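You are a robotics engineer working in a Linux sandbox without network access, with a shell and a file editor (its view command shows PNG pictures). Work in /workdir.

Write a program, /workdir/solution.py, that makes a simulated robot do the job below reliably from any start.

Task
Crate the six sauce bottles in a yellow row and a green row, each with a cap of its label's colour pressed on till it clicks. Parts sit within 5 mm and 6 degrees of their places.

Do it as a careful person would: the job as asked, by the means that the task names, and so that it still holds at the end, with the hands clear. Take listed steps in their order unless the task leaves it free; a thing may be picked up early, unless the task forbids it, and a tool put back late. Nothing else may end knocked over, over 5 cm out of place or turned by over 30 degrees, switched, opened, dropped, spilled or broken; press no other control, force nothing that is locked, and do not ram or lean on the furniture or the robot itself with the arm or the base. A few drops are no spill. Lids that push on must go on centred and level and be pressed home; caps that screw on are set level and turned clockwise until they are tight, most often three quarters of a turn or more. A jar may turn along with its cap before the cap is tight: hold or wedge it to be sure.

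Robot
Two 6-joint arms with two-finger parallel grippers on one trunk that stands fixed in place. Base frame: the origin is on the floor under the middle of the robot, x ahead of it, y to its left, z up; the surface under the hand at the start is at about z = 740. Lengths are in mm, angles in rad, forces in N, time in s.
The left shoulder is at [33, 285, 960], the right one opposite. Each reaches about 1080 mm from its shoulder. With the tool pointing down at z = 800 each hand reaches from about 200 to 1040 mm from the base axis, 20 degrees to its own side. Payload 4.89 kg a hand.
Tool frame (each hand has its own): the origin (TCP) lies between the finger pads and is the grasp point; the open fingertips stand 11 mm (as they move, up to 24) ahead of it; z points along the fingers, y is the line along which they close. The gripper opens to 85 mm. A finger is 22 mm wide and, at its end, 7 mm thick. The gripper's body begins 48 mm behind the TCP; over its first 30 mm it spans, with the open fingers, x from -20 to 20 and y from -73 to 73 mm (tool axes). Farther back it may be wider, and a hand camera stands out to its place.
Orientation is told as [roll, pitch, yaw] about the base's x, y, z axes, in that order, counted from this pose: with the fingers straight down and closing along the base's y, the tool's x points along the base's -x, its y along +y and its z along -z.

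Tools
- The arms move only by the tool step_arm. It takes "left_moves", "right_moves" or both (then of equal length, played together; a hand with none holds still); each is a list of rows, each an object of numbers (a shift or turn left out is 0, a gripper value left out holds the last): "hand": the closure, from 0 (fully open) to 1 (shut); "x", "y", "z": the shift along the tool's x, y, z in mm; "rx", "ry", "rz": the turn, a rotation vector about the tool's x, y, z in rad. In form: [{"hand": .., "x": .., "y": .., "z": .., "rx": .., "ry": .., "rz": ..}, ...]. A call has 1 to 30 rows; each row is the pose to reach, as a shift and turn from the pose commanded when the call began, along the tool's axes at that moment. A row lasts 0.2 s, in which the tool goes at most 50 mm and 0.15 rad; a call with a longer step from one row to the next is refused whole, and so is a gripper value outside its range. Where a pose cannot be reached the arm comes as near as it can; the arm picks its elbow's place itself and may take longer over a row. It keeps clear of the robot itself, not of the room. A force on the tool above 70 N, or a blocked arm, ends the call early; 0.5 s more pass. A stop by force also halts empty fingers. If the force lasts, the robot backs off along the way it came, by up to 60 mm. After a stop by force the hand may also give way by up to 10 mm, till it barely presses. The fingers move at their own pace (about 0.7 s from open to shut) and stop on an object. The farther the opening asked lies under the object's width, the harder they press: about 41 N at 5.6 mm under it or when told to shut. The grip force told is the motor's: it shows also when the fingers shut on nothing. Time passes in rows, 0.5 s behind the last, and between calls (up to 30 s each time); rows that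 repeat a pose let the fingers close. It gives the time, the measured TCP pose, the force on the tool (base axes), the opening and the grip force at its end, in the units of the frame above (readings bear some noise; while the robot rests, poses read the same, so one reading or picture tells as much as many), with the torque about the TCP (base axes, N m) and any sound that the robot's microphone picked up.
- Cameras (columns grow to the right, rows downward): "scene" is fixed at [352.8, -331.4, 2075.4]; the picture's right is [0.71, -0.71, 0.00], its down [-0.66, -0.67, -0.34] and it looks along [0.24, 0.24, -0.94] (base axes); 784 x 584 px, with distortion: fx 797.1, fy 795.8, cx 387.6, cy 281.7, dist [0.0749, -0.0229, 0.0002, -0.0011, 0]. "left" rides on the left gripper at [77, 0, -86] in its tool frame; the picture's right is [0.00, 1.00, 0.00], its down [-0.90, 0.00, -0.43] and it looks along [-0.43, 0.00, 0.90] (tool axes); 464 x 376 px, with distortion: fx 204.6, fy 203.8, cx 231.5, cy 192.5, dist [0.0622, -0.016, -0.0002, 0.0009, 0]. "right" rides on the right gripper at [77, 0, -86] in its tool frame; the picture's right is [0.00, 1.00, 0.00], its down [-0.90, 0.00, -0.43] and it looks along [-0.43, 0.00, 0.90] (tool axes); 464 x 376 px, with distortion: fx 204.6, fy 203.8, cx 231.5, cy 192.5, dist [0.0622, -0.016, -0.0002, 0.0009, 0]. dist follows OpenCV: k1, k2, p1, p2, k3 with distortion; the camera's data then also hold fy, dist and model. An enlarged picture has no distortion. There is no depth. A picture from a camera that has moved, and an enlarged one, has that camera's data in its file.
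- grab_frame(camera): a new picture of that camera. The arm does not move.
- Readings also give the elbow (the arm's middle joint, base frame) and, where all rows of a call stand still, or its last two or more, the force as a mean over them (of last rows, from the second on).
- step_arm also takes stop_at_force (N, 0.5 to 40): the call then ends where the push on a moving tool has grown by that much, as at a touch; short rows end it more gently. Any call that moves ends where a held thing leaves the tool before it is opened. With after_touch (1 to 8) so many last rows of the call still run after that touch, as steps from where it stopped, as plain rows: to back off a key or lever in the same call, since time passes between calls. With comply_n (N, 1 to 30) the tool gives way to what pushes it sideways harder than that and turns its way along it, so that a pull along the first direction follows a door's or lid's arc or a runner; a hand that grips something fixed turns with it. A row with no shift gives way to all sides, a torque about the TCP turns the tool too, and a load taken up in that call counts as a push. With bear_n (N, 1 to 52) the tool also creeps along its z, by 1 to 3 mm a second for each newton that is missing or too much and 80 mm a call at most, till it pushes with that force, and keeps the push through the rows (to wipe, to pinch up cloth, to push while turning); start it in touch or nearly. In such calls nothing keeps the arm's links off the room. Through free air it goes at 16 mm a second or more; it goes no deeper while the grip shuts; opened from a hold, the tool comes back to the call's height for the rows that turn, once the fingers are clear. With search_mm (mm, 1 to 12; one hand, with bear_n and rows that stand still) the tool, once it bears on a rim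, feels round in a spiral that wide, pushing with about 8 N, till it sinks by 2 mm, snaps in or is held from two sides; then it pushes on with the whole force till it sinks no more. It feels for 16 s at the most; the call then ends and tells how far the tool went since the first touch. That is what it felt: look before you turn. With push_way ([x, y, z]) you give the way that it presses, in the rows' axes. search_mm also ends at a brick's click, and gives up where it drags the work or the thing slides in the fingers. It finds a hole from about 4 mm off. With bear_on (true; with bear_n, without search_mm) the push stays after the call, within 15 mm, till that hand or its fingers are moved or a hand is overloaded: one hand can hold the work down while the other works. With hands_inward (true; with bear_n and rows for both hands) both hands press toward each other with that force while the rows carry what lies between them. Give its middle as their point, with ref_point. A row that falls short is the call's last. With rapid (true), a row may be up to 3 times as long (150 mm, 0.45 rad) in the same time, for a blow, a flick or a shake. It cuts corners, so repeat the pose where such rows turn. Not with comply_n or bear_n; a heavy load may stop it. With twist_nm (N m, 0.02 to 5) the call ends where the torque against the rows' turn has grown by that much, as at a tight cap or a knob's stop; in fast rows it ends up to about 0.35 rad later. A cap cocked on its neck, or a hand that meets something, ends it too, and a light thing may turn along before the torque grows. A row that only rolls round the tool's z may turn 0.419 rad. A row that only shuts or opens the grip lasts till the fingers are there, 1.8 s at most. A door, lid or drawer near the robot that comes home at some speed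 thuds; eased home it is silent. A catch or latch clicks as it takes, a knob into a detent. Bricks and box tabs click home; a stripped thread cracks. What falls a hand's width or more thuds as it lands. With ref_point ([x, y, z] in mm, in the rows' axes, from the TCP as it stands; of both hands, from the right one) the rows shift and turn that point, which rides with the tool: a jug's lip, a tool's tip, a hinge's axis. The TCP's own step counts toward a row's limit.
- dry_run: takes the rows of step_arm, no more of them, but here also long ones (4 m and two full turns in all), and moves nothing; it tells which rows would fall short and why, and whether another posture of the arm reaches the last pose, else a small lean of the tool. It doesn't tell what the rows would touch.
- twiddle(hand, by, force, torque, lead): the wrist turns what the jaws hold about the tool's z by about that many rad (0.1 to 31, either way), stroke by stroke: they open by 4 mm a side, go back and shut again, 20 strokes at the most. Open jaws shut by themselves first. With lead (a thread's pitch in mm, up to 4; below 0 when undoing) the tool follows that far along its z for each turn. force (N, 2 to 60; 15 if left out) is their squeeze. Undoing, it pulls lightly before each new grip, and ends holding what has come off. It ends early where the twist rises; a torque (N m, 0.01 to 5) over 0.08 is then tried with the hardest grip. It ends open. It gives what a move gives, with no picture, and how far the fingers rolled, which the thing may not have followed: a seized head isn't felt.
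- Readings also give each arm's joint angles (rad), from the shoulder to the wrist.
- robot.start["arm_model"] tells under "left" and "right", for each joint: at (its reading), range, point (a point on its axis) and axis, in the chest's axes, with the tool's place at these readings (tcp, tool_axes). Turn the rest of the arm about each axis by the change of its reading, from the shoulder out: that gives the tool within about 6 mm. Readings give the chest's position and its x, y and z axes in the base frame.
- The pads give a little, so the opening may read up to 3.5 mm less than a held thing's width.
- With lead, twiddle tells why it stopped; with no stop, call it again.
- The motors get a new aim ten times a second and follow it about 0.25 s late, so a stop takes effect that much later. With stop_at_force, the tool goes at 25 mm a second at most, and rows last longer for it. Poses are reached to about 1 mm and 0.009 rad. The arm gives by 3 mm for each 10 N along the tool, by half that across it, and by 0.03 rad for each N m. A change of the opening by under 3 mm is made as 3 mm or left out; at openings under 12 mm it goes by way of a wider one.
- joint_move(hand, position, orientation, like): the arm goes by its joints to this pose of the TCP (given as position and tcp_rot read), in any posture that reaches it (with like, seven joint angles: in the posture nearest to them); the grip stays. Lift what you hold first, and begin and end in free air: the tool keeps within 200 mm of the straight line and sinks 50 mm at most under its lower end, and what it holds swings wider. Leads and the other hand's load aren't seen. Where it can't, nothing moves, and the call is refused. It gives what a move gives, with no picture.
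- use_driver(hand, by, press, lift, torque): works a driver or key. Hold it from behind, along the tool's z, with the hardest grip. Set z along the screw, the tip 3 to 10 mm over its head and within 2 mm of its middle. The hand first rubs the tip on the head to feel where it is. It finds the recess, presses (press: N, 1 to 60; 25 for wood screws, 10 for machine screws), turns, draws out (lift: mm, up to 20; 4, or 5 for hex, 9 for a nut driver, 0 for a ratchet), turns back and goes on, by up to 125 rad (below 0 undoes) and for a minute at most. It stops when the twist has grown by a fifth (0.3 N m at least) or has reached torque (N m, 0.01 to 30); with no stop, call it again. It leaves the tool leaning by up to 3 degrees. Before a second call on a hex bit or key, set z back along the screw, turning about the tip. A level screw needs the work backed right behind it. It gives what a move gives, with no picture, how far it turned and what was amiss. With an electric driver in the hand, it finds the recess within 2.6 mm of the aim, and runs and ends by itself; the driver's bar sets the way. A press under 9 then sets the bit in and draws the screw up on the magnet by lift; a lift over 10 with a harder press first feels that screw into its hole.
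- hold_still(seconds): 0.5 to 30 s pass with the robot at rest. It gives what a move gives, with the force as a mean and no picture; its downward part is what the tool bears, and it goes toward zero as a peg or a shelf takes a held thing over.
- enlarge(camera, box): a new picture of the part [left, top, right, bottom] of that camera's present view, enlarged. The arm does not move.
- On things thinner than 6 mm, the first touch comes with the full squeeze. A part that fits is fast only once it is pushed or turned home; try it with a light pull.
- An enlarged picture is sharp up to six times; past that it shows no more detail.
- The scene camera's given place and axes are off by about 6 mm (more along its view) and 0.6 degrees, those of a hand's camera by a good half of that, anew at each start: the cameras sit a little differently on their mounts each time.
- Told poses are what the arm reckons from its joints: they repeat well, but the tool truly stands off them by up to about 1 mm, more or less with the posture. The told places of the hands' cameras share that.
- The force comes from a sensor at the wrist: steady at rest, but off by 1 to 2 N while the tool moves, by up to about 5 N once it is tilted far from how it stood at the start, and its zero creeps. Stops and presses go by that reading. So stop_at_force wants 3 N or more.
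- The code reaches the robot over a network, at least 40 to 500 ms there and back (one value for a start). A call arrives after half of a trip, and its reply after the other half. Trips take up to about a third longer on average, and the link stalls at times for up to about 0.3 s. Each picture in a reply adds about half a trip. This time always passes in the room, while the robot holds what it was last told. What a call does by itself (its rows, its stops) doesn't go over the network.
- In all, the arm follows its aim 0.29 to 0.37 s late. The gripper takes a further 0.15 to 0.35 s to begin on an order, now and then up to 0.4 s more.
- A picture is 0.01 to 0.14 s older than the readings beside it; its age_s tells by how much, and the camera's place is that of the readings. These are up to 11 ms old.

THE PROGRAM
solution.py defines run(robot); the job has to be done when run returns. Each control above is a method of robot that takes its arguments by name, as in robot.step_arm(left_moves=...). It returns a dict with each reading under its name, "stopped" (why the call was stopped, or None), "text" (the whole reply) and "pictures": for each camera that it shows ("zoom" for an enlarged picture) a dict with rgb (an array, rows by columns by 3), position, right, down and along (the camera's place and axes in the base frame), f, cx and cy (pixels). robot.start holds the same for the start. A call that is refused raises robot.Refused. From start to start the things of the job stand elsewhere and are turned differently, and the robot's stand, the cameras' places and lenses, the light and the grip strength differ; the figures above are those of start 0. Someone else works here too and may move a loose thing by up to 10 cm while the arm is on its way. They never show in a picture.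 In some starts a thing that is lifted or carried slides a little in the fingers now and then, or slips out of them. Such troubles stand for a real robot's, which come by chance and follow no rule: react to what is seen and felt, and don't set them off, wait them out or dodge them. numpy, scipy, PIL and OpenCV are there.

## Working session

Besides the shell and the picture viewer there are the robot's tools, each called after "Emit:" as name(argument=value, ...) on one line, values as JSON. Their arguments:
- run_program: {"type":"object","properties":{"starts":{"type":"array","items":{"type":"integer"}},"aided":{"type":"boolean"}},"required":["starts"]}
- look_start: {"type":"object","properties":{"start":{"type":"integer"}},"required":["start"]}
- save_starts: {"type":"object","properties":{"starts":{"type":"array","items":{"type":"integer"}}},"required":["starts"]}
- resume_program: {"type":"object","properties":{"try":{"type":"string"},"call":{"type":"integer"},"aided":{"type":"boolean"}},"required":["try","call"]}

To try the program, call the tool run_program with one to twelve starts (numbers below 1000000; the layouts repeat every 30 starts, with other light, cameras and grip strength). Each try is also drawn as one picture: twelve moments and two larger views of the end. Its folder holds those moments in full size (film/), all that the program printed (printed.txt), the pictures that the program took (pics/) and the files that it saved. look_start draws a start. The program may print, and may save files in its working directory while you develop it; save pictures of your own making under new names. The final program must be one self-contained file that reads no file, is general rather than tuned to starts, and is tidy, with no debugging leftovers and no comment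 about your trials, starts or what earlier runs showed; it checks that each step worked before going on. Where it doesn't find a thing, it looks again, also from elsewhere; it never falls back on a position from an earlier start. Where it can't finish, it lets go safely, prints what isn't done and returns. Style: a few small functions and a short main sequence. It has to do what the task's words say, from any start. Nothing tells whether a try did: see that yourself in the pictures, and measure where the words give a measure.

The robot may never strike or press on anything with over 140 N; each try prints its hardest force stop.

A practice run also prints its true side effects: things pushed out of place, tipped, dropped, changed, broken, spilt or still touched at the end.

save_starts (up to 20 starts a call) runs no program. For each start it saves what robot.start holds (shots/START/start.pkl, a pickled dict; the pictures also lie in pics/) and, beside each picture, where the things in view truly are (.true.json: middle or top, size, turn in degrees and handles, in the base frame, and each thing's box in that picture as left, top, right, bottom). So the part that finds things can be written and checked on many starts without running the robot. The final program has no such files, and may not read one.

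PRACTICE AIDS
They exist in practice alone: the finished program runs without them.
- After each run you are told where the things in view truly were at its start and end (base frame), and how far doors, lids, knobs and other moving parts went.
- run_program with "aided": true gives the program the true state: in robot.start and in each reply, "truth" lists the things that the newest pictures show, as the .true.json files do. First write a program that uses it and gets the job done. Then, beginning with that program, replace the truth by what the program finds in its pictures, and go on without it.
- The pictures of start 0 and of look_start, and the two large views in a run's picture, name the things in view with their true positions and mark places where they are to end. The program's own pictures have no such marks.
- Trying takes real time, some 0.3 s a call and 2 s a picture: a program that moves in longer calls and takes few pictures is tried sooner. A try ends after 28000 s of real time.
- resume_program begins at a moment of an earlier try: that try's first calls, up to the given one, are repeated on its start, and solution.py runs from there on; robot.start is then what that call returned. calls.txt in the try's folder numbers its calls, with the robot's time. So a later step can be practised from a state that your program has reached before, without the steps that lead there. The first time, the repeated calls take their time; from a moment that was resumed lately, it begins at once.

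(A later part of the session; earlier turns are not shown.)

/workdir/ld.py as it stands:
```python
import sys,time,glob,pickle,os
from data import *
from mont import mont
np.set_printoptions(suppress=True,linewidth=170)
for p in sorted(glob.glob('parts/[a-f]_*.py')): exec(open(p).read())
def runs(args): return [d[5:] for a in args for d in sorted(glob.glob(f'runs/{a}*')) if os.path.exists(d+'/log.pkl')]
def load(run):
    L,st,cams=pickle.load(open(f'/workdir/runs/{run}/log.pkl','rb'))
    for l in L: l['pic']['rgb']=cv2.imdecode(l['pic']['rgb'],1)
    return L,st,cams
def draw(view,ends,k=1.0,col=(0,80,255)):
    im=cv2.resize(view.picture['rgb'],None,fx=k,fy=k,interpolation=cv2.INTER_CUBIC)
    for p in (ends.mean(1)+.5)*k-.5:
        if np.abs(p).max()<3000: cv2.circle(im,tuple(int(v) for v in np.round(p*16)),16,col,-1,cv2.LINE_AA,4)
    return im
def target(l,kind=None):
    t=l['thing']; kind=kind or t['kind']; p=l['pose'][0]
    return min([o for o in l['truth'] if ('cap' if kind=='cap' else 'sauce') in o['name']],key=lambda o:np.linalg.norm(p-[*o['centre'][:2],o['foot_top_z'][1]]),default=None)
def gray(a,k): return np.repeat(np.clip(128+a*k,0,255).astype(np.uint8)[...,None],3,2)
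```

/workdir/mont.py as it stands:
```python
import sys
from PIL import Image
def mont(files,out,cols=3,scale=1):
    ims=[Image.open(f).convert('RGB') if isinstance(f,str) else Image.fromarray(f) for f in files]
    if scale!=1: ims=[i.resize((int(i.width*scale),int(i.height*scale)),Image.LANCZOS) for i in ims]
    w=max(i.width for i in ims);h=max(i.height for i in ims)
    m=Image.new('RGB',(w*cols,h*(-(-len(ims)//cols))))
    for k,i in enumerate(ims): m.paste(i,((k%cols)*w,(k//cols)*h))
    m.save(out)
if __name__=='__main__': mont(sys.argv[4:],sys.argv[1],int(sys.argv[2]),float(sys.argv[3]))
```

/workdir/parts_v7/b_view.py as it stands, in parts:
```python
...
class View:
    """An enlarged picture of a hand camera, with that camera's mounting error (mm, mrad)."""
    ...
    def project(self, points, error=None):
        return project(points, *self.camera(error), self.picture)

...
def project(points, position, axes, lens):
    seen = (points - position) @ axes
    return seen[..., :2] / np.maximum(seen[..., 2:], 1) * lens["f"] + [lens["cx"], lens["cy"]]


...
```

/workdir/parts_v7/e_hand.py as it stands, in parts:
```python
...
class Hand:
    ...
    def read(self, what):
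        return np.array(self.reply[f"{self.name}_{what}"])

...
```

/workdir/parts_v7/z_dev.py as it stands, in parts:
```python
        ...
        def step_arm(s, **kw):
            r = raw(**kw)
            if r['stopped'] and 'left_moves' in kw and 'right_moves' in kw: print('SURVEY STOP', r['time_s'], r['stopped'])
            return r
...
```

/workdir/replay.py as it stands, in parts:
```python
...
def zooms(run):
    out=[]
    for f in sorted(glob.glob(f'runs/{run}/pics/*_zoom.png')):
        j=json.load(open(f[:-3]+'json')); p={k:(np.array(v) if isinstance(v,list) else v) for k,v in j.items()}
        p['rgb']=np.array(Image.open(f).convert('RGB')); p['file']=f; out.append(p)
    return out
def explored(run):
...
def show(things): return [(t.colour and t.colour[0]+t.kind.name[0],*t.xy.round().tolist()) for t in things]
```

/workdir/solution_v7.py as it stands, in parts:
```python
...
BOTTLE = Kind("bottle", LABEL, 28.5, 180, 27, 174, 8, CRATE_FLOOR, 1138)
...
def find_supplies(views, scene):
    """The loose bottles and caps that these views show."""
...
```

View /workdir/runs/038_start182/film.png

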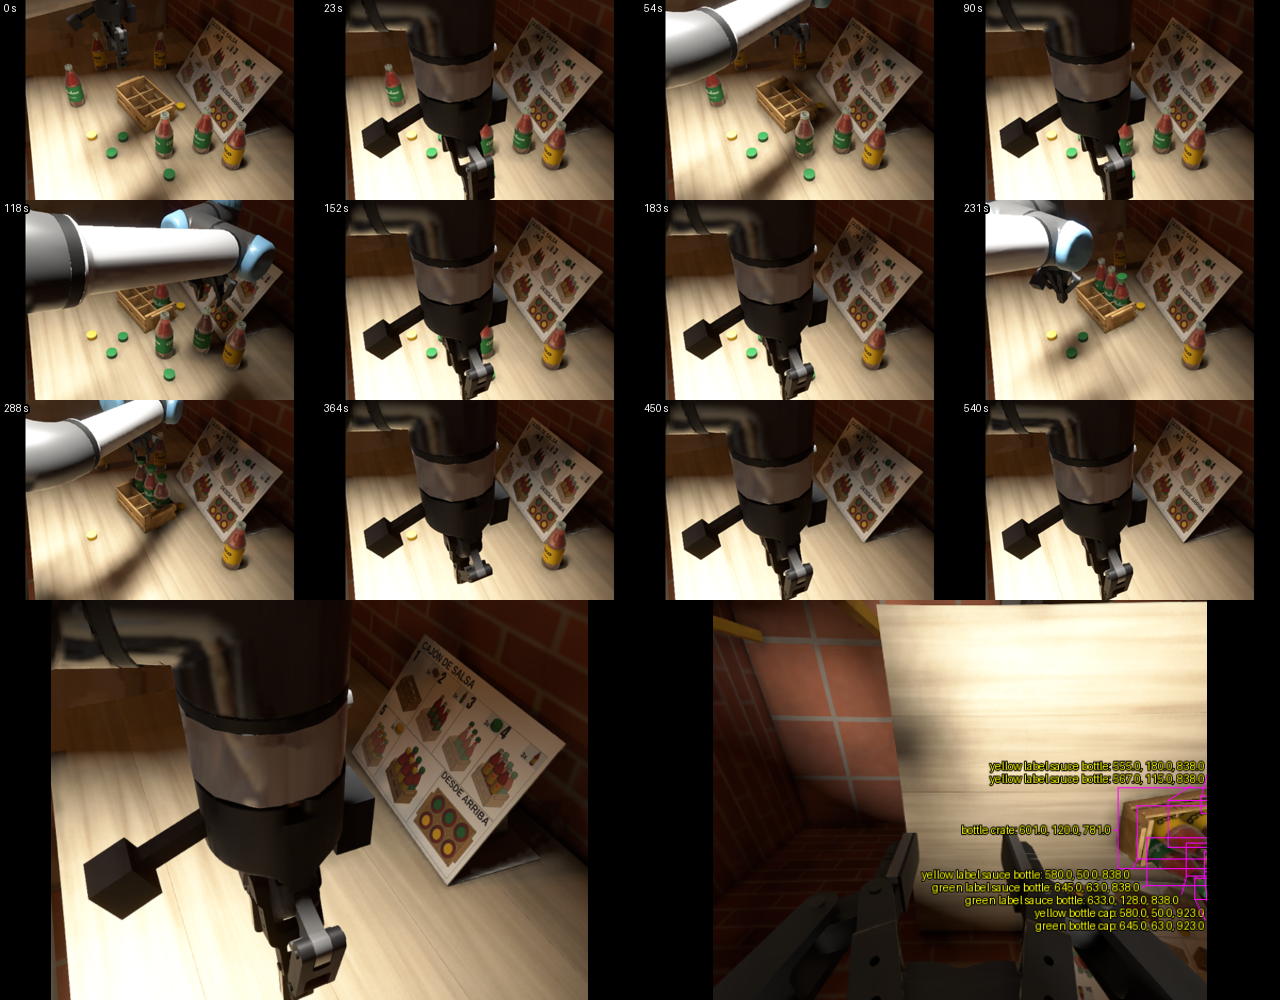

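```bash
cd /workdir && cat runs/038_start182/printed.txt; ls runs/038_start182/film; python - <<'EOF'
import glob,numpy as np
from mont import mont
z=sorted(glob.glob('runs/038_start182/pics/*_zoom.png'))
print(len(z)); tail=open('runs/038_start182/calls.txt').read().split('\n'); print('\n'.join(l[:170] for l in tail[-8:]))
# placement of each bottle from its cell's middle, from the reported end states
E={164:((615,62,99),[(583,57),(572,122),(592,-8)],[(657,2),(646,67),(637,134)]),172:((594,24,5),[(589,59),(525,53),(657,64)],[(531,-14),(662,-1),(597,-8)]),
173:((691,-8,-92),[(658,-6),(655,-74),(659,60)],[(727,56),(721,-75),(724,-9)]),174:((630,-50,-90),[(597,-114),(597,16),(598,-48)],[(663,15),(663,-116),(663,-52)]),
175:((697,21,9),[(627,44),(691,54),(758,65)],[(703,-11),(768,-1),(637,-23)]),176:((630,-50,-90),[(596,18),(597,-116),(597,-48)],[(663,16),(662,-48),(662,-116)]),
177:((653,56,156),[(580,54),(700,-1),(641,26)],[(666,87),(725,60),(606,113)]),178:((613,-25,121),[(584,-41),(618,-100),(549,15)],[(641,-9),(674,-63),(608,48)]),
179:((629,-81,-91),[(596,-80),(596,-15),(593,-147)],[(663,-17),(662,-81),(661,-149)]),180:((752,-21,-14),[(745,-53),(809,-69),(680,-36)],[(824,-6),(759,12),(696,27)]),
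181:((657,-94,-90),[(623,-92),(624,-28),(623,-158)],[(690,-94),(690,-160),(689,-28)]),182:((601,120,-79),[(567,115),(555,180),(580,50)],[(620,193),(645,63),(633,128)])}
for s,((x,y,a),Y,G) in E.items():
    c,n=np.cos(np.radians(a)),np.sin(np.radians(a)); P=(np.array(Y+G)-[x,y])@np.array([[c,-n],[n,c]])
    cell=np.c_[np.round(P[:,0]/66)*66,np.sign(P[:,1])*33]
    print(s,'worst %.1f mm'%np.linalg.norm(P-cell,axis=1).max(),'rows ok',len(set(cell[:3,1]))==1==len(set(cell[3:,1])) and len({tuple(k) for k in cell})==6)
EOF
```

```text
00_0s.png
01_23s.png
02_54s.png
03_90s.png
04_118s.png
05_152s.png
06_183s.png
07_231s.png
08_288s.png
09_364s.png
10_450s.png
11_540s.png
90
298 529.4 s step_arm
299 530.5 s step_arm
300 532.9 s step_arm
301 535.1 s step_arm
302 536.5 s step_arm
303 536.7 s enlarge
304 539.8 s step_arm

164 worst 1.7 mm rows ok True
172 worst 3.0 mm rows ok True
173 worst 1.6 mm rows ok True
174 worst 2.2 mm rows ok True
175 worst 1.5 mm rows ok True
176 worst 2.2 mm rows ok True
177 worst 1.9 mm rows ok True
178 worst 2.0 mm rows ok True
179 worst 1.9 mm rows ok True
180 worst 1.4 mm rows ok True
181 worst 2.2 mm rows ok True
182 worst 2.1 mm rows ok True
```

```bash
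cd /workdir && python - <<'EOF'
import glob
from mont import mont
P=sorted(glob.glob('runs/038_start182/pics/*.png')); H=[p for p in P if p.endswith(('left.png','right.png'))]
print(H[-8:]); mont([H[-9],H[-3],H[-2]],'v/e182.png',3,1.2)
EOF
```

```text
['runs/038_start182/pics/000_left.png', 'runs/038_start182/pics/000_right.png']Traceback (most recent call last):
  File "<stdin>", line 4, in <module>
IndexError: list index out of range
```

View /workdir/v/e182.png

```text
The path /workdir/v/e182.png does not exist. Please provide a valid path.
```

```bash
cd /workdir && python - <<'EOF'
exec(open('replay.py').read())
Z=zooms('038_start182'); mouth=np.array([633,128,931.]); ims=[]
for z in Z[::-1]:
    v=View(z,np.zeros(6)); px=v.project(mouth)
    if 10<px[0]<454 and 10<px[1]<370:
        im=z['rgb'].copy(); cv2.circle(im,tuple(int(a) for a in px),6,(255,0,255),2); ims.append(im); print(z['file'][-20:],px.round())
    if len(ims)==4: break
mont(ims,'v/e182.png',4,0.8)
EOF
```

```text
82/pics/261_zoom.png [ 24. 136.]
82/pics/258_zoom.png [178. 299.]
82/pics/239_zoom.png [319. 208.]
82/pics/236_zoom.png [281. 324.]
```

View /workdir/v/e182.png

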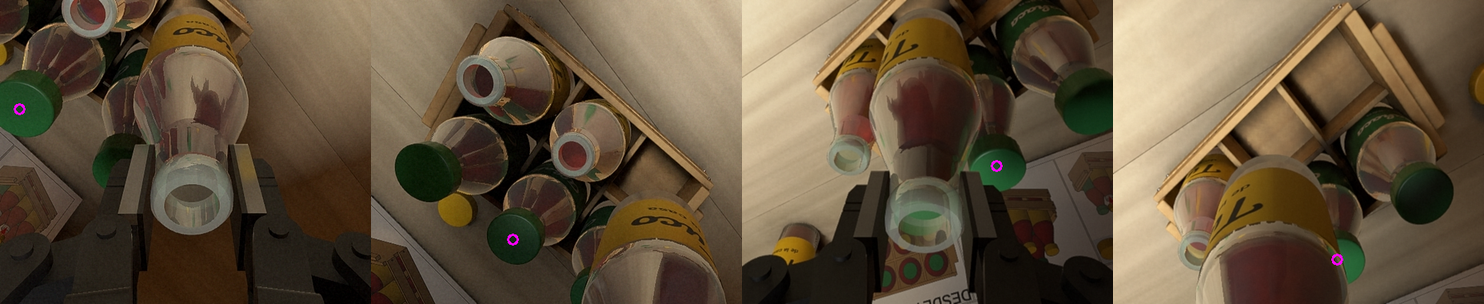

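```bash
cd /workdir && cp solution.py solution_final_backup.py && cat > solution.py <<'EOF'
def run(robot):
    robot.step_arm(right_moves=[{"y": 30.0 * k} for k in range(1, 9)], left_moves=[{"y": -30.0 * k} for k in range(1, 9)])
EOF
echo probe ready
```

```text
probe ready
```

Emit:
resume_program(try="038_start182", call=304)

```text
start 182: the program ran to its end; ended at 542 s after 1 calls; force stops 0; side effects: none; picture: runs/039_start182/film.png
truly, at the start (base frame, mm): bottle crate middle [601.0, 120.0, 781.0], turned -79.0 degrees; yellow label sauce bottle middle [777.0, 372.0, 830.0], turned -31.0 degrees; yellow label sauce bottle middle [759.0, -222.0, 830.0], turned 70.0 degrees; yellow label sauce bottle middle [517.0, 483.0, 830.0], turned -55.0 degrees; green label sauce bottle middle [580.0, -99.0, 830.0], turned -121.0 degrees; green label sauce bottle middle [366.0, 270.0, 830.0], turned -46.0 degrees; green label sauce bottle middle [704.0, -131.0, 830.0], turned -93.0 degrees; yellow bottle cap middle [377.0, 66.0, 748.0], turned -168.0 degrees; yellow bottle cap middle [733.0, 75.0, 748.0], turned -124.0 degrees; yellow bottle cap middle [635.0, 304.0, 748.0], turned 173.0 degrees; green bottle cap middle [474.0, 15.0, 748.0], turned -89.0 degrees; green bottle cap middle [557.0, -188.0, 748.0], turned 29.0 degrees; green bottle cap middle [419.0, -37.0, 748.0], turned -96.0 degrees
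truly, at the end (base frame, mm): bottle crate middle [601.0, 120.0, 781.0], turned -79.0 degrees; yellow label sauce bottle middle [567.0, 115.0, 838.0], turned -58.0 degrees; yellow label sauce bottle middle [555.0, 180.0, 838.0], turned 104.0 degrees; yellow label sauce bottle middle [580.0, 50.0, 838.0], turned -83.0 degrees; green label sauce bottle middle [620.0, 193.0, 838.0], turned -129.0 degrees; green label sauce bottle middle [645.0, 63.0, 838.0], turned -52.0 degrees; green label sauce bottle middle [633.0, 128.0, 838.0], turned -44.0 degrees; yellow bottle cap middle [580.0, 50.0, 923.0], turned -156.0 degrees; yellow bottle cap middle [555.0, 180.0, 923.0], turned -3.0 degrees; yellow bottle cap middle [567.0, 115.0, 923.0], turned -146.0 degrees; green bottle cap middle [620.0, 193.0, 923.0], turned -73.0 degrees; green bottle cap middle [645.0, 63.0, 923.0], turned 73.0 degrees; green bottle cap middle [633.0, 128.0, 923.0], turned -85.0 degrees
```

```bash
cd /workdir && cp solution_v7.py solution.py && cmp solution.py runs/038_start182/solution.py && rm solution_final_backup.py && wc -l solution.py
```

```text
1100 solution.py
```

```bash
cd /workdir && cmp solution.py solution_v7.py && python -c "import solution; print('imports', callable(solution.run))" && grep -c "open(\|pickle\|truth" solution.py; python - <<'EOF'
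exec(open('replay.py').read())
Z=zooms('038_start177'); C=[l.split() for l in open('runs/038_start177/calls.txt') if l.strip()]
z=[round(p['position'][2]) for p in Z]
i=next(i for i in range(30,len(z)-16) if all(h>1200 for h in z[i:i+16]))
n=int(Z[i]['file'].split('/')[-1][:3]); print('second survey at call',n)
for p in Z[i-4:i]: print(p['file'][-12:],p['position'].round())
print([' '.join(c) for c in C[n-16:n]])
_,err,sc=explored('038_start177'); print('before',[t for t in show(sc.loose) if t[0]=='gc'])
for c in sc.cells[:3]: c.holds.append(BOTTLE)
print('after',[t for t in show(find_supplies([View(p,err[(k//2)%2]) for k,p in enumerate(Z[i:i+16])],sc)) if t[0]=='gc'])
EOF
```

```text
imports True
0
second survey at call 163
146_zoom.png [ 654.   34. 1089.]
151_zoom.png [ 427.   11. 1087.]
152_zoom.png [ 427.   11. 1087.]
154_zoom.png [428.  12. 899.]
['148 258.1 s enlarge', '149 260.5 s step_arm', '150 260.7 s enlarge', '151 261.0 s enlarge', '152 261.3 s enlarge', '153 261.6 s enlarge', '154 267.2 s step_arm', '155 269.8 s step_arm', '156 270.8 s step_arm', '157 271.0 s enlarge', '158 271.3 s enlarge', '159 273.6 s step_arm', '160 273.8 s enlarge', '161 276.6 s step_arm', '162 278.7 s step_arm', '163 279.9 s step_arm']
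before [('gc', 479.0, -44.0), ('gc', 479.0, -288.0), ('gc', 763.0, -106.0)]
after [('gc', 449.0, 50.0), ('gc', 761.0, -108.0)]
```

```bash
cd /workdir && sed -n '156,176p' runs/038_start177/calls.txt
```

```text
156 270.8 s step_arm
157 271.0 s enlarge
158 271.3 s enlarge
159 273.6 s step_arm
160 273.8 s enlarge
161 276.6 s step_arm
162 278.7 s step_arm
163 279.9 s step_arm
164 282.2 s step_arm
165 285.0 s step_arm
166 286.0 s step_arm
167 286.2 s enlarge
168 287.5 s step_arm
169 290.4 s step_arm
170 291.8 s step_arm
171 292.9 s step_arm
172 293.1 s enlarge
173 294.8 s step_arm
174 296.0 s step_arm
175 298.4 s step_arm
176 300.6 s step_arm
```

```bash
cd /workdir && python - <<'EOF'
C=[l.split() for l in open('runs/038_start177/calls.txt') if l.strip() and l.split()[0].isdigit()]
s=''.join('e' if c[3]=='enlarge' else 's' for c in C)
i=s.index('seeeeseeeeseeeeseeee',25)
for c in C[i-17:i+1]: print(*c)
EOF
```

```text
117 211.5 s step_arm
118 214.0 s step_arm
119 216.2 s step_arm
120 217.5 s step_arm
121 217.7 s enlarge
122 223.5 s step_arm
123 228.3 s step_arm
124 229.3 s step_arm
125 229.5 s enlarge
126 229.8 s enlarge
127 232.3 s step_arm
128 232.5 s enlarge
129 235.2 s step_arm
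130 237.0 s step_arm
131 238.8 s step_arm
132 241.3 s step_arm
133 246.1 s step_arm
134 249.5 s step_arm
```

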